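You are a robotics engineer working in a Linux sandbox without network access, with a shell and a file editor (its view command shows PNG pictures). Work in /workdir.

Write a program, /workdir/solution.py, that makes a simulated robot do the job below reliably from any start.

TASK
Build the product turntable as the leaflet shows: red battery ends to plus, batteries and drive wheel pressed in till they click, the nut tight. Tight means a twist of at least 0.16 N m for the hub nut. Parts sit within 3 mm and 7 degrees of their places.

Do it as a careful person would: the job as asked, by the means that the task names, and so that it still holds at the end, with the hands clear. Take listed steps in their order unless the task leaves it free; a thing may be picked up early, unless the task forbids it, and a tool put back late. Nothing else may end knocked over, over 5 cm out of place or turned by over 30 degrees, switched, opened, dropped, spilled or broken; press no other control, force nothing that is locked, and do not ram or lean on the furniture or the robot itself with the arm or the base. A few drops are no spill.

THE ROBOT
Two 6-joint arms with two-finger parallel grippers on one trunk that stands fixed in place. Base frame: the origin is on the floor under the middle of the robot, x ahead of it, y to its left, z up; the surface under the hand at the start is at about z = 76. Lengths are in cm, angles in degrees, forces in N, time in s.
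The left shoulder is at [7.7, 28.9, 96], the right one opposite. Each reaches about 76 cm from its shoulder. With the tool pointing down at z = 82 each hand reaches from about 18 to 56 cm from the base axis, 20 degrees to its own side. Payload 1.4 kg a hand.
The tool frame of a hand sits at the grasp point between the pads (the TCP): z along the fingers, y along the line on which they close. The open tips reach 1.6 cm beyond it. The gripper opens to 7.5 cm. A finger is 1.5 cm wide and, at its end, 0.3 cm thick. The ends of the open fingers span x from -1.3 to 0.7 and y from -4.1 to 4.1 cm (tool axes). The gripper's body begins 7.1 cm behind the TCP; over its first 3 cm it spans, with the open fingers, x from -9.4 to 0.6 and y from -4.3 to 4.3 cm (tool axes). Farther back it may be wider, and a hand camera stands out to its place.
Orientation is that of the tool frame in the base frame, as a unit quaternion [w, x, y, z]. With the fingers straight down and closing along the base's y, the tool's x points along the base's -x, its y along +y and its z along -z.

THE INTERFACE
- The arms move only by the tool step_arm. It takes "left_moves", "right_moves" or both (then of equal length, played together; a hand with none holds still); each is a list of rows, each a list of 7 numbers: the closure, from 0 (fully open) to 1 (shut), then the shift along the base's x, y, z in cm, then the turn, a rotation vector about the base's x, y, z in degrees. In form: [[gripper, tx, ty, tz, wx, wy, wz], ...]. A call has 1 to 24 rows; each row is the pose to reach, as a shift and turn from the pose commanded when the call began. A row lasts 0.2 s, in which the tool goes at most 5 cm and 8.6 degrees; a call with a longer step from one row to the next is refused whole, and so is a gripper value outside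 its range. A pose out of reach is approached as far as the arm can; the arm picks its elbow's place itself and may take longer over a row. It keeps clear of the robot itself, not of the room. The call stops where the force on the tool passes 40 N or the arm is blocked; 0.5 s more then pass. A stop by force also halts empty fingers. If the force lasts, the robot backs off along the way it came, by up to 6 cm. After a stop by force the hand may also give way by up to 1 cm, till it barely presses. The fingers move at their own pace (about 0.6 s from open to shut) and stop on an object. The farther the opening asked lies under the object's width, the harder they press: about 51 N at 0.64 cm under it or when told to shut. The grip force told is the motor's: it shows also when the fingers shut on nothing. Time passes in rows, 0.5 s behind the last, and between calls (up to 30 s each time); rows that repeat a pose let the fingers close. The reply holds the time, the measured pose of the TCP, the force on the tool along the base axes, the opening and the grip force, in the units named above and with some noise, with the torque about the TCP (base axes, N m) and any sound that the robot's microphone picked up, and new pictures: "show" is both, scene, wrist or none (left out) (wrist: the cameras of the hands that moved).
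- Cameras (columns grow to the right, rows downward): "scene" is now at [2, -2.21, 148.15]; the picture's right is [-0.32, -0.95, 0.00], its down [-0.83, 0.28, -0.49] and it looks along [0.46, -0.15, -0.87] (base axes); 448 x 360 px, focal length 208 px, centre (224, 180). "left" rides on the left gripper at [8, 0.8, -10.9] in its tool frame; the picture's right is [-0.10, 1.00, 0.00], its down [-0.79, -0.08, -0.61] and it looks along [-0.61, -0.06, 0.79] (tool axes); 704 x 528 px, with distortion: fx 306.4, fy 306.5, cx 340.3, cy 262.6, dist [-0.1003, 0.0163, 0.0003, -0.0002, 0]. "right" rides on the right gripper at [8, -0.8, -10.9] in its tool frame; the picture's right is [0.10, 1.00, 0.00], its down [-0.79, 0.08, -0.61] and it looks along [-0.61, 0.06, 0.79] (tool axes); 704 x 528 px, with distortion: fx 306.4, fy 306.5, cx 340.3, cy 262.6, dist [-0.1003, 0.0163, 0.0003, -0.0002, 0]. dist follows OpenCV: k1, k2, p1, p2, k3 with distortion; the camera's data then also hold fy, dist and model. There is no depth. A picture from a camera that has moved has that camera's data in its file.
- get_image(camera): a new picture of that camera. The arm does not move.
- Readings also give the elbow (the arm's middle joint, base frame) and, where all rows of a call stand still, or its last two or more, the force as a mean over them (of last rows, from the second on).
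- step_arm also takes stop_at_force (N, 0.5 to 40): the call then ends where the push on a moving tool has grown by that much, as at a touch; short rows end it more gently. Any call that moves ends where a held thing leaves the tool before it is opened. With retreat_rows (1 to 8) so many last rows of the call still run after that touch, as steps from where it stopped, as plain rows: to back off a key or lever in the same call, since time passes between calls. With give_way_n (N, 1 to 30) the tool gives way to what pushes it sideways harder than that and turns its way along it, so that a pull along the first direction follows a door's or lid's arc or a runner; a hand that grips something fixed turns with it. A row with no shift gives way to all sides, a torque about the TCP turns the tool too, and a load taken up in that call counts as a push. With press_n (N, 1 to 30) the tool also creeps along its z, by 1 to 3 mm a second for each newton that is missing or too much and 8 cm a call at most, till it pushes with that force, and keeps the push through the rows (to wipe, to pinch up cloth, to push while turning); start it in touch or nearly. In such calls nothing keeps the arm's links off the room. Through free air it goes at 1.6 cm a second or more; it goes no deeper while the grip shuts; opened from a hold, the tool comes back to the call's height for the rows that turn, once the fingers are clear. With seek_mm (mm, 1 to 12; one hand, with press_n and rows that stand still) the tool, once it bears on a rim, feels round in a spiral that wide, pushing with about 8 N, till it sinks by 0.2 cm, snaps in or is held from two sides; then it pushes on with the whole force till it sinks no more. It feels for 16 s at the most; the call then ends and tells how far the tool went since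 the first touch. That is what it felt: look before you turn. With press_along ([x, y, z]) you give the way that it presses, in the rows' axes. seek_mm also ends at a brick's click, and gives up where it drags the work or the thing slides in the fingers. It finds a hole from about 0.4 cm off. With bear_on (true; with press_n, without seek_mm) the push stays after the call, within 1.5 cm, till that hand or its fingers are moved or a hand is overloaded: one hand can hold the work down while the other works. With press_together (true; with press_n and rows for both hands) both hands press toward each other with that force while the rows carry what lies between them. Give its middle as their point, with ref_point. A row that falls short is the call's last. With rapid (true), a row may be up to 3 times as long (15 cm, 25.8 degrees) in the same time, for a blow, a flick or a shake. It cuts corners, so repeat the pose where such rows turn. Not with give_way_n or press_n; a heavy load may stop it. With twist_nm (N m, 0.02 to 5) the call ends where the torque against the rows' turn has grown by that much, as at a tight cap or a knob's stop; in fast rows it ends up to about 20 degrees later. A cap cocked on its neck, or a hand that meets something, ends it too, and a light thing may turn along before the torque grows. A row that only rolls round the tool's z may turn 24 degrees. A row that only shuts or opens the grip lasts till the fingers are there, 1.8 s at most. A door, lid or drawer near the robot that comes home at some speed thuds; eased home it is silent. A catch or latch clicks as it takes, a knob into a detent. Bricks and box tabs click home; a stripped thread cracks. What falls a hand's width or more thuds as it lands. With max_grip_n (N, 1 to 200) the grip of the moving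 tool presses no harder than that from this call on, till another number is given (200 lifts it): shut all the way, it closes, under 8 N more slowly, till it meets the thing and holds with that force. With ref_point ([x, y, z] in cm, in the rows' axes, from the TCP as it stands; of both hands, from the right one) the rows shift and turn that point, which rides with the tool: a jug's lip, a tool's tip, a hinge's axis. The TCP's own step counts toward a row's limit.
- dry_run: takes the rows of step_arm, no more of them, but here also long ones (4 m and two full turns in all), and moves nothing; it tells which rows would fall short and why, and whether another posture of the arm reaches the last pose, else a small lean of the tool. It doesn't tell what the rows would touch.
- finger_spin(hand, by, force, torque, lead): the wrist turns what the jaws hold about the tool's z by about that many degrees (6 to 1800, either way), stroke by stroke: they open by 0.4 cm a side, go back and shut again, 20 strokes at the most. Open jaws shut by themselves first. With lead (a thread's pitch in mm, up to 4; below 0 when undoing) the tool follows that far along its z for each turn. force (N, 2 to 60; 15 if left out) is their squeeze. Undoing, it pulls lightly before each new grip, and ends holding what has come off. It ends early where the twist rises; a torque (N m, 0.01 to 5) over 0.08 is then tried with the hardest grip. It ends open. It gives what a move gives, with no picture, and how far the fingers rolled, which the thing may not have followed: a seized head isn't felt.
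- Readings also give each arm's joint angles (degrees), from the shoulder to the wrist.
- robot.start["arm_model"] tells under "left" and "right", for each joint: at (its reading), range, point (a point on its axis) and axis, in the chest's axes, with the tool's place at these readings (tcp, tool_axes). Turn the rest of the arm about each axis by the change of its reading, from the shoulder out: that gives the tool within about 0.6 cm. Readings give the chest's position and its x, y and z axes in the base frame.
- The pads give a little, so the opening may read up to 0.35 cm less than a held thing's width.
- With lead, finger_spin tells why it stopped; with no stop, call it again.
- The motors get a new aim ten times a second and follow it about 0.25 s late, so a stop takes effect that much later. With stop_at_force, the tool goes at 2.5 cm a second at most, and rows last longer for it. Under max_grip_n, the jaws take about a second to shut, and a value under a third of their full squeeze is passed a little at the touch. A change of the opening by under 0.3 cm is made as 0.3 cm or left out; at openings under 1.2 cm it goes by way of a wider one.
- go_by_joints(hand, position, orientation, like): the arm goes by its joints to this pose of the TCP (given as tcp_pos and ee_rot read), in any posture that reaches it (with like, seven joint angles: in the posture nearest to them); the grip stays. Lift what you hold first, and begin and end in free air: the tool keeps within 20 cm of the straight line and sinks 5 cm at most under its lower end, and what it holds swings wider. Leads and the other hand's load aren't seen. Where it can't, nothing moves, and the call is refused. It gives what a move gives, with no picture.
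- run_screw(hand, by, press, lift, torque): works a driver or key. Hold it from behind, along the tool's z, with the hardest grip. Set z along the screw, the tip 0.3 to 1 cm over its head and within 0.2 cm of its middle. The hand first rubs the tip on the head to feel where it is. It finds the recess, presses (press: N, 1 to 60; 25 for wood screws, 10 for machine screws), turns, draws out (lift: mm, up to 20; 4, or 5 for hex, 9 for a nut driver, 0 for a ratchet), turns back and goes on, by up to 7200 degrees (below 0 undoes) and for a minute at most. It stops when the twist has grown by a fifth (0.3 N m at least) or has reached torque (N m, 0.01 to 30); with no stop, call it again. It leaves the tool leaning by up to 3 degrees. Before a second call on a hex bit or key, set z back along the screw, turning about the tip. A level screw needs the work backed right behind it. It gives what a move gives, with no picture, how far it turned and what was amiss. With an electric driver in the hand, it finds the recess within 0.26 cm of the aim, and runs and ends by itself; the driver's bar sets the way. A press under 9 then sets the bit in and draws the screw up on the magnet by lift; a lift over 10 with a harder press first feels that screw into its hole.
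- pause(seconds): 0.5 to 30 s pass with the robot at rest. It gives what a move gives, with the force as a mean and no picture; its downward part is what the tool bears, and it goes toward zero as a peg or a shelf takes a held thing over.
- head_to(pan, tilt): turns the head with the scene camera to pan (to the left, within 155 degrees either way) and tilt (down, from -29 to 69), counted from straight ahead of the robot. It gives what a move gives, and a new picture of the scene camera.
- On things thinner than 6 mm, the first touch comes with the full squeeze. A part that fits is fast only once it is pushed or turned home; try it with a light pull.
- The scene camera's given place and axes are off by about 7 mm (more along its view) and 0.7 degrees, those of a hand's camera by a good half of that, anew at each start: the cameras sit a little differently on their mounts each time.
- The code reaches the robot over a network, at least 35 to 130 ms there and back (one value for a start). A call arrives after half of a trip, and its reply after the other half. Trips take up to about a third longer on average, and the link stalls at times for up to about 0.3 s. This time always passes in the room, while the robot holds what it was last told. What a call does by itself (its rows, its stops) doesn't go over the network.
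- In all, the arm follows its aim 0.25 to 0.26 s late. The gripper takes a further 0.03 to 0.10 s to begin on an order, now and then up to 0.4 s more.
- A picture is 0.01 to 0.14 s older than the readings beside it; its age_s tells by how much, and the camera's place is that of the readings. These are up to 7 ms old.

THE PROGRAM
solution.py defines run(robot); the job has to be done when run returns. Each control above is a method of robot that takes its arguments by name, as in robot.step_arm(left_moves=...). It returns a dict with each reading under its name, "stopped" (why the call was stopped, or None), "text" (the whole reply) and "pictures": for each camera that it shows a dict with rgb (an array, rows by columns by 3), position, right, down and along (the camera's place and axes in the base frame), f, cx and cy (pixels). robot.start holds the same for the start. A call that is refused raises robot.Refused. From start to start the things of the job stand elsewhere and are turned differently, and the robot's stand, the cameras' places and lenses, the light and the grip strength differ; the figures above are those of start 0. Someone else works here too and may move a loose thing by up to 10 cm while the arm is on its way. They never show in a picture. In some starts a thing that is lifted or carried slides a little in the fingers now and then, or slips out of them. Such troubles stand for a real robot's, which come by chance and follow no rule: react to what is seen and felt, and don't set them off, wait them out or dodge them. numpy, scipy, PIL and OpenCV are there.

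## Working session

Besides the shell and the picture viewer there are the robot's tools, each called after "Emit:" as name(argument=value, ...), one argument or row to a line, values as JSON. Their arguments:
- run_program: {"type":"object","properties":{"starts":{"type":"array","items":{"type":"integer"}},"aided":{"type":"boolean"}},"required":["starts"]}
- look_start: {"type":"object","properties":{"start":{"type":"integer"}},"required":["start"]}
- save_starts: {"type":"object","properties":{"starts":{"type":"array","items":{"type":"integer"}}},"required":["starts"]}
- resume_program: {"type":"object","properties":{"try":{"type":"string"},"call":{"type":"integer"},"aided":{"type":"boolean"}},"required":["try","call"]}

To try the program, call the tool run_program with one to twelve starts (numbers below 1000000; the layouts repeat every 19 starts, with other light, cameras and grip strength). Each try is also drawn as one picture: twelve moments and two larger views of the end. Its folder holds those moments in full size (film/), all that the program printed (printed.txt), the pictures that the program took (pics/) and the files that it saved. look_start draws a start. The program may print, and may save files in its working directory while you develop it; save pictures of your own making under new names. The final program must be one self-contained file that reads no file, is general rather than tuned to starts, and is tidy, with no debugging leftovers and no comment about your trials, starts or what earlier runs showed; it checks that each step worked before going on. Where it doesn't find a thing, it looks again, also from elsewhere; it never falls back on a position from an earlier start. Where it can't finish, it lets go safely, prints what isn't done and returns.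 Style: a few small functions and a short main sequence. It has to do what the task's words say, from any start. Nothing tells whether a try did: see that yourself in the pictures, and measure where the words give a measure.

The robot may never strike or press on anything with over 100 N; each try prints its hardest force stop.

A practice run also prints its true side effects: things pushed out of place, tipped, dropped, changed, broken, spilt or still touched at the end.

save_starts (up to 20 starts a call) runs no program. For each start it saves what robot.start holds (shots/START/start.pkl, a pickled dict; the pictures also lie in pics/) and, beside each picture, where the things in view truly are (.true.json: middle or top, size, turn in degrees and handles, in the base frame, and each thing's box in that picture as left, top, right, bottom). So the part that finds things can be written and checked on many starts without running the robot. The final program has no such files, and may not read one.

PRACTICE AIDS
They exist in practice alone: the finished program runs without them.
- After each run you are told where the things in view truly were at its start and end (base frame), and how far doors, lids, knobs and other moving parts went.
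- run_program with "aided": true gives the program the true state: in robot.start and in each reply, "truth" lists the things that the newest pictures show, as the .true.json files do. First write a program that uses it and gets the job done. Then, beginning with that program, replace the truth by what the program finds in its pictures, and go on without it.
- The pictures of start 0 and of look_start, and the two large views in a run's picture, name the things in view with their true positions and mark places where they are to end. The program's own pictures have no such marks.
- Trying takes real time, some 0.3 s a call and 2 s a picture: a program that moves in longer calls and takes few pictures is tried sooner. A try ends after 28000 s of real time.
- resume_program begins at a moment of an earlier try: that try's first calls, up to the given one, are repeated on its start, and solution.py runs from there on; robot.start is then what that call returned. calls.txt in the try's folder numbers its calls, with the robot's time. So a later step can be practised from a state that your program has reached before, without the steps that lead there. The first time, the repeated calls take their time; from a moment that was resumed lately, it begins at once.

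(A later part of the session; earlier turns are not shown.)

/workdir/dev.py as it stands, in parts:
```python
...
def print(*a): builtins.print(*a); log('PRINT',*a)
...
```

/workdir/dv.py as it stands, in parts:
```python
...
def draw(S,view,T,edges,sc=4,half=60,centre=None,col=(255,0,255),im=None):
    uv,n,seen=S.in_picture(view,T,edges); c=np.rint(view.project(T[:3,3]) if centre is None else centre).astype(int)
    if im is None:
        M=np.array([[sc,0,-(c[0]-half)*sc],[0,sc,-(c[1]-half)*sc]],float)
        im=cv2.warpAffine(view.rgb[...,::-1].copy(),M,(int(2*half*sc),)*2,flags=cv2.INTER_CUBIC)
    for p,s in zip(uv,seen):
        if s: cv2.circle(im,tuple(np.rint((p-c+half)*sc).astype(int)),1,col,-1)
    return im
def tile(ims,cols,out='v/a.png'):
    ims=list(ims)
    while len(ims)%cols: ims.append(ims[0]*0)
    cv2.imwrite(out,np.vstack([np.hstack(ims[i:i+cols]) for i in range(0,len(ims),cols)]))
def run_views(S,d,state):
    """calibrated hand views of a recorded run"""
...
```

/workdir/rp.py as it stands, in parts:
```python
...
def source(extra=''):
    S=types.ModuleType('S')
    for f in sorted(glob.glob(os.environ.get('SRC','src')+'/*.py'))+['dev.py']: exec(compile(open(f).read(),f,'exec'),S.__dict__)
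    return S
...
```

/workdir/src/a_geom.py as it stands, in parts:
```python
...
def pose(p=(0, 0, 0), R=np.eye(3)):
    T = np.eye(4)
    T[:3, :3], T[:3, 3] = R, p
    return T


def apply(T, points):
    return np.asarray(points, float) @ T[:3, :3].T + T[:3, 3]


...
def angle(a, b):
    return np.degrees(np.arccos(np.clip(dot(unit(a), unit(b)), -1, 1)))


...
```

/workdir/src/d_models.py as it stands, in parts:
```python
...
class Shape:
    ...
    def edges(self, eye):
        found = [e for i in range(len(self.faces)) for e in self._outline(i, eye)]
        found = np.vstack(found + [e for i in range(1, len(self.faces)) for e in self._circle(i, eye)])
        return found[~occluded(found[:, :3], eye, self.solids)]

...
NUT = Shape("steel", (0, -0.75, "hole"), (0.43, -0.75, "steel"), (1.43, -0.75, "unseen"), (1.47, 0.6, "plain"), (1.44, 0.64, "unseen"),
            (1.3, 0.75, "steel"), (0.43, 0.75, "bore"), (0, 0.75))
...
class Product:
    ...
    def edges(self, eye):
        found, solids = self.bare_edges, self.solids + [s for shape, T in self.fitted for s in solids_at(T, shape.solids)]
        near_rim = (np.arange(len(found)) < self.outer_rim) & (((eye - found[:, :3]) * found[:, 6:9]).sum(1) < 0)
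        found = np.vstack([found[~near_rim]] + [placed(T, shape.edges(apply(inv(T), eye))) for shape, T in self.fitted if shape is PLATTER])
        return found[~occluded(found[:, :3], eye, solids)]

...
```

```bash
cd /workdir && cat src/j_handle.py src/k_nut.py src/z_main.py dev.py
```

```text
# ---------------------------------------------------------------- taking, carrying and fitting a part

def backed(T, distance):
    return T @ pose(-Z * distance)


class Hand:
    """An arm at work on one part. hold is the part's pose in the tool's axes while it is held."""

    def __init__(self, bench, part, carry):
        self.bench, self.part, self.shape, self.name = bench, part, part.shape, part.kind.name
        self.carry, self.arm, self.grip, self.hold = carry, carry.arm, carry.grip, None
        self.standoff = TIP + 0.6 - apply(inv(self.grip.T), self.shape.points)[:, 2].min()
        part.pose = carry.start

    def see_part(self):
        """Find the part anew before the open fingers. Returns the tool's pose for taking it."""
        T, quality = refit(self.arm.look(), self.shape, self.part.pose, 1.0, [0.2, 0.2, 0.2, 1.5, 1.5, 1.5])
        log('see_part', round(quality, 2), (T - self.part.pose)[:3, 3], round(angle(T[:3, 2], self.part.pose[:3, 2]), 1))
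        if quality < 0.35:
            raise Trouble(f"the {self.name} isn't where it was")
        self.part.pose = T
        return T @ self.grip.T

    def take(self):
        arm, grip = self.arm, self.grip
        arm.other.park()
        arm.travel(backed(self.part.pose @ grip.T, self.standoff + 2), grip.width + ROOM)
        arm.settle(backed(self.see_part(), self.standoff), 0.15)
        goal = self.see_part()
        arm.settle(backed(goal, self.standoff - 0.2), 0.12)
        arm.straight(goal)
        for _ in range(3):
            if norm(gap(goal, arm.pose)[:3]) > 0.17:
                arm.glide([goal])
        log('at part', gap(goal, arm.pose), arm.force)
        if norm(gap(goal, arm.pose)[:3]) > 0.6:
            raise Trouble(f"the fingers don't get round the {self.name}")
        middle = (inv(arm.pose) @ self.part.pose)[:3, 3]
        arm.set_opening(0, max_grip_n=self.part.kind.squeeze)
        log('width', arm.width, grip.width)
        self.check_width()
        self.hold = pose(middle * [1, 0, 1], grip.T[:3, :3].T)
        arm.load = apply(self.hold, self.shape.points)
        arm.straight(moved(arm.pose, Z * 4))
        self.see_hold(arm.look())

    def check_width(self):
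        if not -0.55 < self.arm.width - self.grip.width < 0.25:
            raise Trouble(f"the {self.name} isn't held as it should be")

    def see_hold(self, view):
        """Find how the part sits in the fingers, and mask it in the view."""
        self.check_width()
        tool, closing = self.arm.pose, self.hold[1, :3]
        gripper, view.hidden = view.hidden, np.zeros_like(view.hidden)
        slack = np.r_[0.2 - 0.15 * abs(closing), 0.5 + 2 * abs(closing)]
        T, quality = refit(view, self.shape, tool @ self.hold, 0.8, slack)
        if quality < 0.5:
            T, quality = best_of([(T, quality + 0.1), refit(view, self.shape, tool @ self.hold, 1.4, slack, [closing * a for a in (-20, -10, 10, 20)])])
        log('hold', round(quality, 2), gap(self.hold, inv(tool) @ T), (inv(tool) @ T)[:3, 3])
        if quality < 0.3:
            raise Trouble(f"the {self.name} has shifted in the fingers")
        self.hold, self.part.pose, view.hidden = inv(tool) @ T, T, gripper
        view.hide(self.part.points())

    def look_down(self, at_base=True):
        view = self.arm.look()
        self.see_hold(view)
        if at_base and not self.bench.see_base(view):
            raise Trouble("the base isn't where it was")

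    def bring(self, T, hover):
        """Bring the part to hover cm over the pose T in the base, as the hand's camera sees both. The platter hides the base
        from there, so with it the base is seen from the side first."""
        arm, product, wide = self.arm, self.bench.product, self.shape is PLATTER
        over = product.pose @ moved(T, Z * hover) @ inv(self.hold)
        lookouts = [moved(over, Z * arm.lift_needed(over)) @ pose(np.array([-2, y, 0]) * wide) for y in (14, -14)]
        arm.travel(max(lookouts, key=lambda lookout: arm.chain.room(arm.joints(lookout))))
        self.look_down()
        arm.travel(product.pose @ moved(T, Z * (hover + 0.6)) @ inv(self.hold))
        for attempt in range(6):
            arm.settle(product.pose @ moved(T, Z * hover) @ inv(self.hold), 0.07)
            self.look_down(at_base=not wide)
            miss = (inv(product.pose) @ self.part.pose - moved(T, Z * hover))[:3]
            log('miss', miss[:, 3], np.degrees(miss[:, 2]))
            if norm(miss[:2, 3]) < 0.12 + 0.03 * attempt and abs(miss[2, 3]) < 0.35 and norm(miss[:, 2]) < 0.04 + 0.01 * attempt:
                return
        raise Trouble(f"the {self.name} doesn't come to rest over its place")

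    def feel_in(self, T, seat, radius):
        """Lower the part to the pose T in the base; where it is held up, try all round. Returns whether it went in."""
        arm, base = self.arm, self.bench.product.pose
        goal, up = base @ T @ inv(self.hold), base[:3, 2]
        left = arm.sink(goal, up, seat.hover)
        log('sunk', round(left, 2), arm.force, (arm.pose - goal)[:3, 3], arm.heard, rel_truth(self.name))
        for turn in (0, 180, 60, 240, 120, 300):
            if left > seat.entered:
                aside = moved(goal, radius * heading(turn))
                arm.glide([moved(arm.pose, up * 0.5)] + [moved(aside, up * (left + 0.5))] * 2)
                left = arm.sink(aside, up, left + 0.4)
                log('peck', round(left, 2), arm.force, (arm.pose - goal)[:3, 3], arm.heard)
        return -0.6 < left <= seat.entered and (not seat.clicks or arm.press_till_click(up))

    def fit(self, seat):
        """Take the part to its seat and check it there: by its click, or else by eye."""
        T = inv(self.bench.product.pose) @ self.carry.end
        self.take()
        for radius in (0.18, 0.28, 0.38):
            self.bring(T, seat.hover)
            self.arm.heard = ""
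            if self.feel_in(T, seat, radius):
                self.let_go()
                if seat.clicks:
                    return self.bench.add(self.part, T)
                if self.bench.confirm(self.arm, self.part, T):
                    return None
                raise Trouble(f"the {self.name} doesn't sit right")
            self.arm.relax()
        raise Trouble(f"the {self.name} doesn't go into its place")

    def set_down(self, T):
        """Lower the part onto the board, where it is to have about the pose T."""
        goal = T @ inv(self.hold)
        self.arm.travel(moved(goal, Z * 2))
        self.check_width()
        left = self.arm.sink(goal, Z, 2, lowest=-2.2)
        log('set down', round(left, 2), self.arm.force)
        self.part.pose = self.arm.pose @ self.hold

    def relay(self):
        self.take()
        self.set_down(self.carry.end)
        self.let_go()

    def let_go(self):
        arm, self.hold = self.arm, None
        arm.relax()
        arm.set_opening(max(arm.width + LEAST_ROOM * arm.closure, self.grip.width + LEAST_ROOM))
        arm.load = NOTHING
        arm.straight(backed(arm.pose, self.standoff + 1))

    def give_up(self):
        """Get the hand free. What it still holds goes back to where it was taken from."""
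        if self.hold is not None:
            self.part.pose = self.arm.pose @ self.hold
            with suppress(Trouble):
                if self.arm.width > 0.5:
                    self.set_down(self.carry.start)
        with suppress(Trouble):
            self.let_go()


# ---------------------------------------------------------------- tightening the nut

NUT_LOOSE, NUT_HOME, NUT_PITCH = 8.0, 7.28, 0.125
TURNING_GRIPS = grips(UPRIGHT, 2.95, 0.25, (0, 8, 16, 24, 32))
TURNING_OPENING, TIGHT = 5.5, 0.18


def longest_stroke(bench):
    """The arm and the tool's poses in the nut's axes, 10 degrees apart and clockwise, for the best stroke round the hub."""
    strokes, hub, obstacles = [], bench.product.pose @ pose(Z * NUT_LOOSE), bench.obstacles()
    obstacles = obstacles[norm(obstacles - hub[:3, 3], axis=1) > 1.8]
    for arm in bench.arms:
        for grip in TURNING_GRIPS:
            circle = np.array([turned(Z * -turn) @ grip.T for turn in range(0, 360, 10)])
            costs = arm.costs(hub @ circle, obstacles, LEVEL, grip.width, TURNING_OPENING, 2)
            for first in range(36):
                run = np.roll(costs, -first)[:19]
                run = run[:np.cumprod(run < 4).sum()]
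                if len(run) > 3:
                    strokes.append((len(run) / (1 + run.mean()), arm, np.roll(circle, -first, 0)[:len(run)]))
    if not strokes:
        raise Trouble("no arm can turn the hub nut")
    return max(strokes, key=lambda stroke: stroke[0])[1:]


def twist(arm, hub):
    """The torque that the hand feels about the hub's axis."""
    return (arm.moment + np.cross((arm.pose - hub)[:3, 3] / 100, arm.force)) @ hub[:3, 2]


def tighten(bench):
    """Turn the nut stroke by stroke until it twists back twice running by TIGHT more than it did while it ran free."""
    arm, stroke = longest_stroke(bench)
    product, free, turns, firm = bench.product, [[] for _ in stroke], 0, 0
    log('stroke', arm.side, len(stroke), round(angle(stroke[0][:3, 2], -Z)))
    arm.other.park()
    arm.travel(product.pose @ pose(Z * (NUT_LOOSE + 3.5)) @ stroke[0], TURNING_OPENING)
    while turns < 9:
        if not bench.see_base(arm.look()):
            raise Trouble("the base isn't where it was")
        hub = product.pose @ pose(Z * max(NUT_HOME, NUT_LOOSE - turns * NUT_PITCH))
        arm.straight(hub @ stroke[0])
        arm.settle(hub @ stroke[0], 0.15)
        arm.set_opening(0, max_grip_n=38)
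        if not 2.4 < arm.width < 3.2:
            raise Trouble("the hub nut isn't between the fingers")
        for step in range(1, len(stroke)):
            arm.glide([moved(hub, -Z * (0.45 if turns < 1.5 else 0.1)) @ stroke[step]], pace=2)
            free[step].append(twist(arm, hub))
            firm = firm + 1 if free[step][-1] - np.median(free[step]) > TIGHT else 0
            turns, tight = turns + 10 / 360, firm >= (2 if turns > 4 else 4)
            if tight:
                break
        log('turns %.2f' % turns, arm.width, np.array([f[-1] for f in free[1:step + 1]]), tr('hub nut', 'turntable base'))
        arm.relax()
        arm.set_opening(TURNING_OPENING)
        if tight:
            return arm.straight(backed(arm.pose, 3))
        arm.glide([moved(hub, Z) @ T for T in stroke[::-1]], pace=3, learn=0.3)
    raise Trouble("the hub nut doesn't get tight")


# ---------------------------------------------------------------- the job

def fit_next(bench, seat):
    """Get a part into a seat. After a mishap, free the hand, look where things are and try another way."""
    mishaps = 0
    for _ in range(10):
        part, hand = easiest_part(bench, seat.kind, mishaps), None
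        try:
            bench.locate(part)
            hand = Hand(bench, part, plan(bench, part, seat, mishaps))
            if hand.carry.to_seat:
                return hand.fit(seat)
            hand.relay()
        except Trouble as trouble:
            print(f"Trying again: {trouble}.")
            mishaps += 1
            if hand:
                hand.give_up()
            bench.locate_base()
            if hand and norm((part.pose - bench.product.pose @ seat.T)[:2, 3]) < 2:
                part.pose = bench.product.pose @ seat.T
                if not seat.clicks and bench.confirm(hand.arm, part, seat.T):
                    return None
    raise Trouble(f"the {seat.kind.name} could not be fitted")


def withdraw(arm):
    """Open the fingers a little and take the hand away."""
    with suppress(Trouble):
        if arm.closure == 1:
            arm.relax()
            arm.set_opening(arm.width + ROOM)
        arm.park()


def run(robot):
    bench, to_do = Bench(robot), list(SEATS)
    try:
        bench.set_up()
        while to_do:
            fit_next(bench, to_do[0])
            if to_do[0].kind is NUTS:
                tighten(bench)
            to_do.pop(0)
        print("The turntable is built.")
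    except Trouble as trouble:
        print(f"Stopped: {trouble}. Not done: {', '.join(seat.kind.name for seat in to_do)}.")
    for arm in bench.arms:
        withdraw(arm)


# ================================================================ development only
import pickle, time, builtins, os
np.set_printoptions(suppress=True,precision=2,linewidth=200)
REPLAY=os.environ.get('REPLAY')
LOG=None if REPLAY else open('log.txt','w')
SPY=[]
def log(*a): builtins.print(f'[{SPY[0].n if SPY else 0}]',*a,file=LOG,flush=True)
TRUTH={}
def _strip(o):
    o=dict(o)
    if o.get('pictures'): o['pictures']={k:{a:b for a,b in p.items() if a!='rgb'} for k,p in o['pictures'].items()}
    return o
QUIET=('time_s','left joints','right joints','stops so far','left_','right_','chest','head pan','picture','Picture','truth')
class Spy:
    def __init__(s,r):
        s.r=r; s.n=0; s.start=r.start; s.Refused=r.Refused; s.take(r.start); SPY[:]=[s]
        s.f=None if REPLAY else open('calls.pkl','wb')
        s.save('start',{},r.start)
    def save(s,k,a,o):
        if s.f: pickle.dump((k,a,_strip(o)),s.f); s.f.flush()
    def take(s,o):
        if o.get('truth'):
            for n in {t['name'] for t in o['truth']}: TRUTH[n]=[t for t in o['truth'] if t['name']==n]
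    def __getattr__(s,k):
        def f(**a):
            try: o=getattr(s.r,k)(**a)
            except s.Refused as e:
                s.save(k,a,{'refused':str(e)}); log('REFUSED',k,e); raise
            s.n+=1; s.take(o); s.save(k,a,o)
            extra=[l for l in o.get('text','').split('\n') if l.strip() and not l.startswith(QUIET)]
            if (o.get('stopped') or extra) and k!='get_image': log('>>',k,o.get('stopped'),' / '.join(extra)[:400])
            return o
        return f
_look=Arm.look
def look(self):
    v=_look(self); v.n=self.robot.n; v.side=self.side; v.gains=self.gains; VIEWS.append(v); return v
Arm.look=look
VIEWS=[]

def save_state(b,tag):
    arms=[{k:v for k,v in a.__dict__.items() if k not in('robot','other')} for a in b.arms]
    names={id(k.shape):i for i,k in enumerate(PARTS)}
    for a in arms: a['chain']=a['chain'].__dict__
    if not REPLAY: pickle.dump(dict(arms=arms,board=b.board,base=b.product.pose,fitted=[(names[id(s)],T) for s,T in b.product.fitted],loose=[(names[id(p.shape)],p.pose) for p in b.loose]),open(f'state_{tag}.pkl','wb'))
    log('STATE',tag,'call',b.robot.n,'cpu %.0f'%time.process_time(),'wall %.0f'%(time.time()-T0))
T0=time.time()
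def load_state(robot,path):
    d=pickle.load(open(path,'rb')); b=Bench.__new__(Bench); b.robot=robot; b.product=Product(); b.board=d.get('board')
    b.arms=[Arm.__new__(Arm) for _ in range(2)]
    for a,o,s in zip(b.arms,b.arms[::-1],d['arms']):
        c=Chain.__new__(Chain); c.__dict__.update(s['chain']); a.__dict__.update(s); a.chain=c; a.robot=robot; a.other=o
    b.product.pose=d['base']; b.product.fitted=[(PARTS[i].shape,T) for i,T in d['fitted']]; b.loose=[]
    for i,T in d['loose']: b.loose.append(Part(PARTS[i])); b.loose[-1].pose=T
    return b
def rel_truth(name):
    if 'turntable base' not in TRUTH: return ''
    B=TRUTH['turntable base'][0]; R=rot(Z*B['yaw'])
    return [(R.T@(np.array(t['centre'])-B['centre'])+Z*3.9,t.get('tilt')) for t in TRUTH.get(name,[]) if norm(np.array(t['centre'])[:2]-B['centre'][:2])<9]
def tr(*names,near=None): return [(t['centre'],t['yaw'],t['tilt']) for n in names for t in TRUTH.get(n,[]) if near is None or norm(t['centre']-near)<4]
def print(*a): builtins.print(*a); log('PRINT',*a)
_fit_next,_tighten,_run=fit_next,tighten,run
def fit_next(bench,seat):
    save_state(bench,len(bench.product.fitted)); return _fit_next(bench,seat)
def tighten(bench):
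    save_state(bench,'nut'); return _tighten(bench)
def run(robot):
    try: _run(Spy(robot))
    except Exception:
        import traceback; log(traceback.format_exc()); raise
```

```bash
cd /workdir && cat t25.py lg.sh; ls runs | tail -5; grep -n "STATE" runs/029_start1/log.txt; W=220 ./lg.sh 029_start1 500 620 2>&1 | head -80
```

```text
from dv import *
d,side,a,b=sys.argv[1],sys.argv[2],int(sys.argv[3]),int(sys.argv[4]); rec=records(d)
for i in range(a,b+1):
    k,ar,o=rec[i]; m=ar.get(side+'_moves')
    print(i,k,len(m) if m else '',np.round(m[-1],2) if m else '',o.get(side+'_tcp_pos'),o.get(side+'_ee_rot') if len(sys.argv)>5 else '',o.get(side+'_ft_force'),o.get(side+'_width'),o.get(side+'_grip_force'),[ (t['centre'],t['tilt']) for t in o.get('truth') or [] if len(sys.argv)>5 and t['name']==sys.argv[5]],[p['file'][-14:] for p in (o.get('pictures') or {}).values()])
#!/bin/sh
# lg.sh run from to [pattern]
awk -v a=$2 -v b=$3 '{n=substr($1,2)+0; if(n>=a&&n<=b) print}' runs/$1/log.txt | grep -E "${4:-.}" | sed -e 's/array(//g; s/np.float64//g; s/  */ /g; s/\[ /[/g; s/ \]/]/g' | cut -c1-${W:-190}
027_start0
028_start0
028_start1
029_start0
029_start1
13:[28] STATE 0 call 28 cpu 42 wall 89
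33:[73] STATE 1 call 73 cpu 44 wall 169
55:[112] STATE 2 call 112 cpu 46 wall 234
92:[184] STATE 3 call 184 cpu 53 wall 349
119:[229] STATE 4 call 229 cpu 55 wall 405
140:[268] STATE 5 call 268 cpu 57 wall 451
164:[308] STATE 6 call 308 cpu 59 wall 499
202:[406] STATE 7 call 406 cpu 71 wall 665
234:[519] STATE 8 call 519 cpu 74 wall 827
292:[622] STATE nut call 622 cpu 85 wall 992
[504] peck 2.09 [0.1 1.4 8.9] [0.01 0.08 2.09] 
[515] peck -0.07 [-0.4 0.7 8.1] [-0.08 -0.15 -0.07] 
[519] base 0.82 [-0.29 0.01 0.07 -0.5 0.5 0.31]
[519] confirm 0.81 [-0. -0. -0.] [0.06 -0.07 -0.] [([0. , 0. , 4.9]), 0)]
[519] STATE 8 call 519 cpu 74 wall 827
[521] inspect hub nut []
[523] inspect hub nut []
[525] inspect hub nut []
[525] fused False False 0 []
[531] found hub nut 3.69 [42.25 -9. 77.7] [-0. -0.02 1.]
[533] inspect hub nut [([42.27, -9.01, 77.72]), [-0. , 0.01, 1.]), 0.88), ([39.91, -9.31, 78.24]), [0.51, -0. , 0.86]), (0.31)), ([42.22, -9.01, 77.78]), [0.01, 0.01, 1.]), 0.89)]
[535] inspect hub nut [([42.16, -8.56, 77.55]), [0.01, -0.01, 1.]), 0.85), ([42.15, -8.57, 77.59]), [0.03, -0.02, 1.]), 0.83)]
[535] fused [42.12 -8.86 77.9] [0.03 0.02 1.] 0.83 [([42.6, -7.9, 77.5], 104.0, 0)]
[535] plan hub nut to 0 right grip 4 take 0.0 end 0.0 total 0.1 direct 0.1 [30.23 -10.18 85.03] [0. -0.01 1.]
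[537] see_part 0.78 [0.06 -0.11 -0.04] 0.3
[539] see_part 0.75 [0.01 0.05 -0.04] 0.5
[541] at part [0.09 0.13 0.04 -0.04 0.03 -0.12] [-4. -3.1 1.9]
[542] width 2.81 2.95
[543] >> step_arm stopped in row 10 (right hand): the held thing left the tool; the commanded pose is now the measured one stopped in row 10 (right hand): the held thing left the tool; the commanded pose is now the measu
[543] PRINT Trying again: the right arm was stopped: stopped in row 10 (right hand): the held thing left the tool; the commanded pose is now the measured one.
[548] base 0.82 [0.22 -0.09 -0.08 -0.15 -0.14 0.01]
[550] inspect hub nut [([42.08, -8.82, 78.25]), [0.07, 0.01, 1.]), 0.89), ([42.12, -8.83, 78.19]), [0.06, 0.01, 1.]), 0.87)]
[552] inspect hub nut [([42.23, -8.8 , 78.29]), [-0.02, 0.07, 1.]), 0.83), ([42.24, -8.78, 78.23]), [-0.02, 0.06, 1.]), 0.84)]
[552] fused [42.16 -8.83 78.25] [0.01 0.07 1.] 0.81 [([42.7, -7.8, 77.5], 100.0, 0)]
[552] plan hub nut to 0 right grip 4 take 0.2 end -0.2 total -0.0 direct -0.0 [30.35 -10. 84.95] [-0. -0.01 1.]
[554] see_part 0.75 [0.01 0.1 -0.14] 1.1
[556] see_part 0.75 [-0.01 0.01 -0.08] 0.7
[558] at part [0.05 0.07 -0.12 0.08 -0.05 -0.25] [-0.8 -0.4 1.5]
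[559] width 2.81 2.95
[561] hold 0.65 [0.01 -0.01 -0.04 0.05 0.17 0.] [-0.06 -0.01 1.51]
[562] >> step_arm stopped in row 6 (right hand): the held thing left the tool; the commanded pose is now the measured one heard: thud / stopped in row 6 (right hand): the held thing left the tool; the commanded pose is n
[562] PRINT Trying again: the right arm was stopped: stopped in row 6 (right hand): the held thing left the tool; the commanded pose is now the measured one.
[567] base 0.82 [-0.06 0.07 -0.05 0.12 0.11 -0.02]
[569] inspect hub nut [([35.26, -9.5 , 85.44]), [0.55, 0.03, 0.83]), 0.27)]
[571] inspect hub nut []
[573] inspect hub nut []
[573] fused [35.3 -9.53 85.48] [0.6 0.05 0.8] 0.29 []
[579] found hub nut 2.62 [48.27 -3.62 77.55] [0.08 0.05 1.]
[581] inspect hub nut [([48.63, -3.75, 77.21]), [0.08, -0.05, 1.]), 0.65), ([48.36, -3.37, 78.18]), [-0.22, -0.32, 0.92]), 0.65)]
[583] inspect hub nut [([48.21, -2.9 , 77.29]), [0.08, 0.08, 0.99]), 0.85), ([48.12, -3.21, 77.65]), [-0.08, -0.1 , 0.99]), 0.72), ([47.94, -3.16, 78.32]), [0.26, -0.4 , 0.88]), 0.54)]
[583] fused [48.05 -3.36 78.] [0.19 0.02 0.98] 0.67 [([48.3, -2.4, 77.5], 158.0, 180)]
[583] plan hub nut to 0 right grip 7 take 1.2 end 0.4 total 1.6 direct 1.6 [30.28 -10.03 84.9] [0. -0.01 1.]
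[585] see_part 0.72 [0.01 -0.13 -0.15] 0.7
[587] see_part 0.73 [0.16 -0.18 -0.16] 1.0
[592] at part [-0. -0.06 -0.4 0.09 0.15 -0.08] [0.1 1.2 0.7]
[593] width 2.89 2.95
[595] hold 0.66 [-0.02 -0.01 -0.05 -0.01 0.3 -0.] [-0.23 -0.01 1.99]
[598] hold 0.72 [-0.01 -0.02 -0.21 0.04 1.28 0.] [-0.31 -0.03 2.19]
[598] base 0.95 [-0.19 0.21 0.02 0.01 0.33 -0.05]
[604] hold 0.71 [-0.03 0.09 -0.04 0.34 0.39 0.07] [-0.3 0.06 2.24]
[604] base 0.96 [0.07 0.18 -0.01 -0.18 0.14 0.01]
[604] miss [-0.02 -0.29 -0.08] [-0.38 -0.02 -0.]
[607] hold 0.68 [0.01 -0.01 -0.05 -0.02 0.14 0.] [-0.33 0.05 2.28]
[607] base 0.97 [-0.04 -0.02 0.03 0.21 -0.06 -0.]
[607] miss [-0.03 0.05 -0.03] [0.1 0.09 -0.]
[614] sunk -0.12 [3.9 -1. 8.3] [0. 0.2 -0.12] [([-0.02, 0.1 , 8.7]), 174)]
[618] base 0.91 [-0.1 -0.12 -0.02 -0.24 0.03 -0.]
[618] confirm 0.3 [-0.2 0.69 -0.06] [-1.66 1.26 -0.13] [([1.06, 3.43, 5.6]), 0)]
[620] base 0.86 [0.17 -0.44 -0. -0.3 -0.36 0.15]
[620] confirm 0.23 [-0.33 0.33 -0.18] [-1.04 0.29 -0.41] [([1.06, 3.43, 5.6]), 0)]
```

```bash
cd /workdir && cat t26.py dv.py rp.py; python t25.py runs/029_start1 right 536 563 "hub nut" | cut -c1-250
```

```text
from dv import *
S=source(); Z=S.Z
b,views=run_views(S,'runs/028_start0','runs/028_start0/state_2.pkl'); ims=[]
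for v in views:
    if v.i in(141,150,152,154,156,208,210,212):
        T=S.pose([41.5,-16.6,78.6]); k=S.MOTORS
        sp,st=S.spots(v,k.mark.colour,k.mark.radius,77.6+k.mark.height,T[:3,3],6,8)
        F,q=S.refit(v,S.MOTOR,T,1.2,[.3,.3,.3,3,3,3]); F2,q2=S.fit_pose([v],S.MOTOR.edges,F,[.1]*3+[1]*3)
        print(v.i,sp[:2],st[:2],'q',round(q,2),round(q2,2),round(S.MOTOR.likeness(v,F),2),F[:3,3])
        ims.append(draw(S,v,F,S.MOTOR.edges(S.apply(S.inv(F),v.T[:3,3])),sc=3,half=50))
tile(ims,4)
"""dev vision helpers"""
from rp import *
def view_of(S,o,side,gains=1.0): return S.View(with_rgb(o)['pictures'][side],gains)
def draw(S,view,T,edges,sc=4,half=60,centre=None,col=(255,0,255),im=None):
    uv,n,seen=S.in_picture(view,T,edges); c=np.rint(view.project(T[:3,3]) if centre is None else centre).astype(int)
    if im is None:
        M=np.array([[sc,0,-(c[0]-half)*sc],[0,sc,-(c[1]-half)*sc]],float)
        im=cv2.warpAffine(view.rgb[...,::-1].copy(),M,(int(2*half*sc),)*2,flags=cv2.INTER_CUBIC)
    for p,s in zip(uv,seen):
        if s: cv2.circle(im,tuple(np.rint((p-c+half)*sc).astype(int)),1,col,-1)
    return im
def tile(ims,cols,out='v/a.png'):
    ims=list(ims)
    while len(ims)%cols: ims.append(ims[0]*0)
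    cv2.imwrite(out,np.vstack([np.hstack(ims[i:i+cols]) for i in range(0,len(ims),cols)]))
def run_views(S,d,state):
    """calibrated hand views of a recorded run"""
    rec=records(d); b=S.load_state(None,state); views=[]; truth=None
    for i,(k,a,o) in enumerate(rec):
        if 'left_tcp_pos' in o:
            for arm in b.arms: arm.note(o)
        if k=='get_image' and a['camera']!='scene':
            arm=b.arms[a['camera']=='right']; v=view_of(S,o,arm.side,arm.gains)
            v.q,v.width,v.arm=arm.q,arm.width,arm; arm.place_view(v); v.i=i; v.tool=arm.pose; v.truth=o.get('truth',[]); views.append(v)
    return b,views
def truth_of(v,name): return [np.array(t['centre']) for t in v.truth if t['name']==name]
"""Replay of a recorded run: from rp import *; S,robot=load('runs/010_start0')"""
import os,pickle,glob,sys,cv2,numpy as np,types
os.environ['REPLAY']='1'
class Refused(Exception): pass
class End(BaseException): pass
def records(d):
    out=[]
    with open(d+'/calls.pkl','rb') as f:
        while True:
            try: out.append(pickle.load(f))
            except EOFError: break
    files={c:sorted(glob.glob(f'{d}/pics/*_{c}.png'),key=lambda p:int(os.path.basename(p).split('_')[0])) for c in('scene','left','right')}
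    for k,a,o in out[::-1]:
        for c,p in (o.get('pictures') or {}).items(): p['file']=files[c].pop() if files[c] else None
    return out
def with_rgb(o):
    o=dict(o)
    if o.get('pictures'): o['pictures']={c:dict(p,rgb=cv2.imread(p['file'])[...,::-1].copy()) for c,p in o['pictures'].items()}
    return o
class Robot:
    Refused=Refused
    def __init__(s,d,stop=10**9): s.rec=records(d); s.start=with_rgb(s.rec[0][2]); s.i=0; s.stop=stop; s.warned=False
    def __getattr__(s,k):
        def f(**a):
            s.i+=1
            if s.i>=len(s.rec) or s.i>s.stop: raise End()
            n,b,o=s.rec[s.i]
            if n!=k: print('replay: call',s.i,'was',n,'now',k); raise End()
            if not s.warned and any(key.endswith('moves') and (np.shape(a[key])!=np.shape(b.get(key)) or abs(np.array(a[key])-b[key]).max()>.05) for key in a):
                print('replay: diverges at',s.i); s.warned=True
            if 'refused' in o: raise Refused(o['refused'])
            return with_rgb(o)
        return f
def module(path='solution.py'):
    S=types.ModuleType('S'); exec(compile(open(path).read(),path,'exec'),S.__dict__); return S
def source(extra=''):
    S=types.ModuleType('S')
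    for f in sorted(glob.glob(os.environ.get('SRC','src')+'/*.py'))+['dev.py']: exec(compile(open(f).read(),f,'exec'),S.__dict__)
    return S
def rundir(x):
    return sorted(glob.glob(f'runs/{x}*'))[0] if not os.path.isdir(str(x)) else x
536 step_arm 13 [  0.45  -0.04  -2.16  -0.98  -0.94   2.48 -35.41] [42.63, -7.04, 82.83] [0.002, -0.238, 0.971, 0.003] [-0.5, 0.4, 1.5] 4.1 0.0 [([42.6, -7.9, 77.5], 0)] []
537 get_image   None None None None None [([42.6, -7.9, 77.5], 0)] ['/583_right.png']
538 step_arm 4 [ 0.45 -0.04 -0.14 -2.14  0.12 -0.34 -0.14] [42.61, -7.11, 80.7] [0.005, -0.234, 0.972, 0.005] [0.1, -0.1, 1.9] 4.1 0.0 [([42.6, -7.9, 77.5], 0)] []
539 get_image   None None None None None [([42.6, -7.9, 77.5], 0)] ['/586_right.png']
540 step_arm 2 [ 0.45  0.37  0.28  0.98  0.72 -2.14  0.78] [42.55, -7.15, 80.27] [0.007, -0.235, 0.972, 0.003] [2.8, 2.4, 0.0] 4.1 0.1 [([42.6, -7.9, 77.5], 0)] []
541 step_arm 5 [ 0.45 -0.5  -0.17 -2.81 -0.29  1.68  0.13] [42.43, -7.03, 78.75] [0.009, -0.237, 0.971, 0.006] [-4.0, -3.1, 1.9] 4.1 0.1 [([42.6, -7.9, 77.5], 0)] []
542 step_arm 2 [ 1.  0.  0.  0. -0.  0. -0.] [42.48, -7.04, 78.72] [0.009, -0.237, 0.971, 0.006] [0.1, 0.1, 3.2] 2.81 50.8 [([42.6, -8.0, 77.5], 0)] []
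543 step_arm 10 [ 1.    0.48  0.41  5.63  0.86 -1.67 -0.18] [42.7, -6.94, 82.05] [0.012, -0.238, 0.971, 0.007] [-0.5, 0.1, 0.1] 0.0 29.9 [([42.7, -7.8, 77.5], 0)] []
544 step_arm 1 [ 1.  0.  0.  0. -0.  0. -0.] [42.68, -6.94, 82.06] [0.012, -0.238, 0.971, 0.007] [0.5, 0.2, 0.4] 0.0 29.3 [([42.7, -7.8, 77.5], 0)] []
545 step_arm 2 [ 0.53  0.    0.    0.   -0.    0.   -0.  ] [42.69, -6.95, 82.07] [0.012, -0.238, 0.971, 0.007] [0.2, -0.7, -0.8] 3.5 0.2 [([42.7, -7.8, 77.5], 0)] []
546 step_arm 7 [ 0.53  0.23  0.13  3.73  0.5  -0.81 -0.  ] [42.66, -6.96, 84.75] [0.008, -0.238, 0.971, 0.006] [-0.6, -0.9, -1.9] 3.5 0.1 [([42.7, -7.8, 77.5], 0)] []
547 step_arm 9 [  0.   -15.64  -3.14   6.71   5.45  -9.32   9.95] [27.45, -9.95, 92.45] [0.101, -0.318, 0.942, 0.038] [4.2, 3.7, 1.0] 7.49 0.1 [([42.7, -7.8, 77.5], 0)] []
548 get_image   None None None None None [([42.7, -7.8, 77.5], 0)] ['/595_right.png']
549 step_arm 9 [  0.    16.31   3.28  -8.72   0.46   2.16 -48.04] [43.51, -6.27, 84.84] [0.102, 0.088, 0.991, 0.007] [-0.1, -0.1, 1.9] 7.49 0.1 [([42.7, -7.8, 77.5], 0)] []
550 get_image   None None None None None [([42.7, -7.8, 77.5], 0)] ['/597_right.png']
551 step_arm 18 [ 0.   -0.86  1.99 -0.6  -6.08  8.55 72.82] [42.94, -4.79, 84.09] [0.022, -0.513, 0.858, -0.001] [-1.4, -0.1, 1.2] 7.49 0.0 [([42.7, -7.8, 77.5], 0)] []
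552 get_image   None None None None None [([42.7, -7.8, 77.5], 0)] ['/599_right.png']
553 step_arm 23 [   0.45   -0.     -2.39   -0.84   -0.56   -1.39 -111.44] [42.67, -6.78, 83.11] [0.019, 0.411, 0.911, -0.013] [0.5, 0.2, 1.1] 4.1 0.0 [([42.7, -7.8, 77.5], 0)] []
554 get_image   None None None None None [([42.7, -7.8, 77.5], 0)] ['/601_right.png']
555 step_arm 3 [ 0.45 -0.21  0.13 -2.    1.44  0.49  0.81] [42.55, -6.87, 81.06] [0.015, 0.408, 0.913, -0.01] [0.3, 0.4, 1.5] 4.1 0.1 [([42.7, -7.8, 77.5], 0)] []
556 get_image   None None None None None [([42.7, -7.8, 77.5], 0)] ['/603_right.png']
557 step_arm 1 [ 0.45  0.26  0.1   0.4   1.15 -0.76 -0.27] [42.65, -6.83, 80.87] [0.011, 0.409, 0.912, -0.001] [2.8, 1.2, -0.6] 4.1 0.0 [([42.7, -7.8, 77.5], 0)] []
558 step_arm 4 [ 0.45 -0.26 -0.24 -2.39 -1.26  0.39 -0.06] [42.63, -6.83, 79.27] [0.013, 0.408, 0.913, -0.004] [-0.8, -0.4, 1.5] 4.1 0.1 [([42.7, -7.8, 77.5], 0)] []
559 step_arm 2 [ 1.  0.  0.  0.  0.  0. -0.] [42.63, -6.87, 79.22] [0.013, 0.41, 0.912, -0.004] [-1.0, -0.1, 1.9] 2.81 50.7 [([42.7, -7.8, 77.6], 0)] []
560 step_arm 10 [ 1.    0.58  0.45  5.81  1.16 -1.46  0.06] [42.72, -6.77, 83.01] [0.012, 0.409, 0.912, -0.005] [-0.7, -0.3, -1.8] 2.81 51.1 [([42.9, -7.7, 81.2], 0)] []
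561 get_image   None None None None None [([42.9, -7.7, 81.2], 0)] ['/608_right.png']
562 step_arm 8 [  1.   -12.21  -1.48   6.41   4.33   0.04 -20.14] [37.04, -7.09, 91.11] [0.011, 0.489, 0.872, 0.01] [-0.2, -0.4, -0.6] 0.0 29.7 [([48.3, -2.4, 77.5], 180)] []
563 step_arm 1 [ 1.  0.  0.  0.  0.  0. -0.] [37.04, -7.08, 91.12] [0.011, 0.489, 0.872, 0.011] [0.2, -0.3, 0.1] 0.0 29.7 [([48.3, -2.4, 77.5], 180)] []
```

```bash
cd /workdir && cat > t27.py <<'E'
from dv import *
S=source(); Z=S.Z
b,views=run_views(S,'runs/029_start1','runs/029_start1/state_8.pkl'); ims=[]
for v in views:
    if v.i in(539,556,561,587,595,598,607,618):
        p=S.apply(v.tool,[0,0,1.6 if v.i in(561,595,598,607) else 3.8])
        if v.i==618: p=S.apply(b.product.pose,[0,0,8])
        ims.append(draw(S,v,S.pose(p),S.NUT.edges(S.apply(S.inv(S.pose(p)),v.T[:3,3]))[:0],sc=3,half=60))
tile(ims,4)
E
python t27.py
```

```text
(no output)
```

View /workdir/v/a.png

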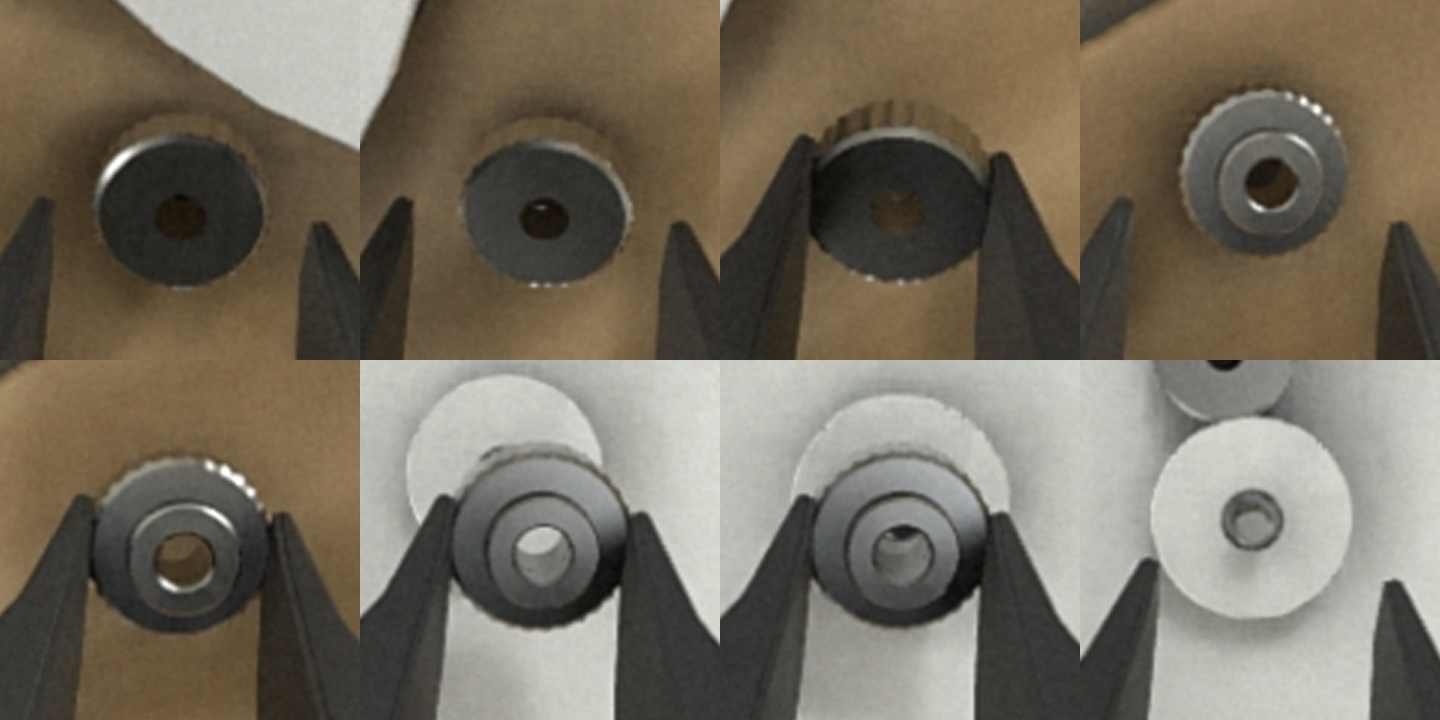

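```bash
cd /workdir && cat > t27.py <<'E'
from dv import *
S=source(); Z=S.Z
b,views=run_views(S,'runs/029_start1','runs/029_start1/state_8.pkl'); ims=[]
P={533:[42.27,-9.01,77.72],535:[42.16,-8.56,77.55],550:[42.08,-8.82,78.25],552:[42.23,-8.8,78.29],581:[48.63,-3.75,77.21],583:[48.21,-2.9,77.29],561:None,620:S.apply(b.product.pose,[1.06,3.43,5.6])}
for v in views:
    if v.i in P:
        p=S.apply(v.tool,[0,0,1.6]) if P[v.i] is None else np.array(P[v.i])
        ims.append(draw(S,v,S.pose(p),S.NUT.edges(S.apply(S.inv(S.pose(p)),v.T[:3,3]))[:0],sc=4,half=45))
        print(v.i,S.angle(p-v.T[:3,3],-Z),S.norm(p-v.T[:3,3]))
tile(ims,4)
E
python t27.py
```

```text
533 30.015677381477797 18.049823413514424
535 20.785666900327392 18.546901735895048
550 29.249713997495313 18.374393028978368
552 19.489518010966144 18.068290197194173
561 34.061846304991754 14.882804284412785
581 30.54642120763291 18.70765866804184
583 30.136818713349914 19.15514063594936
620 19.367654380836377 21.477434107166236
```

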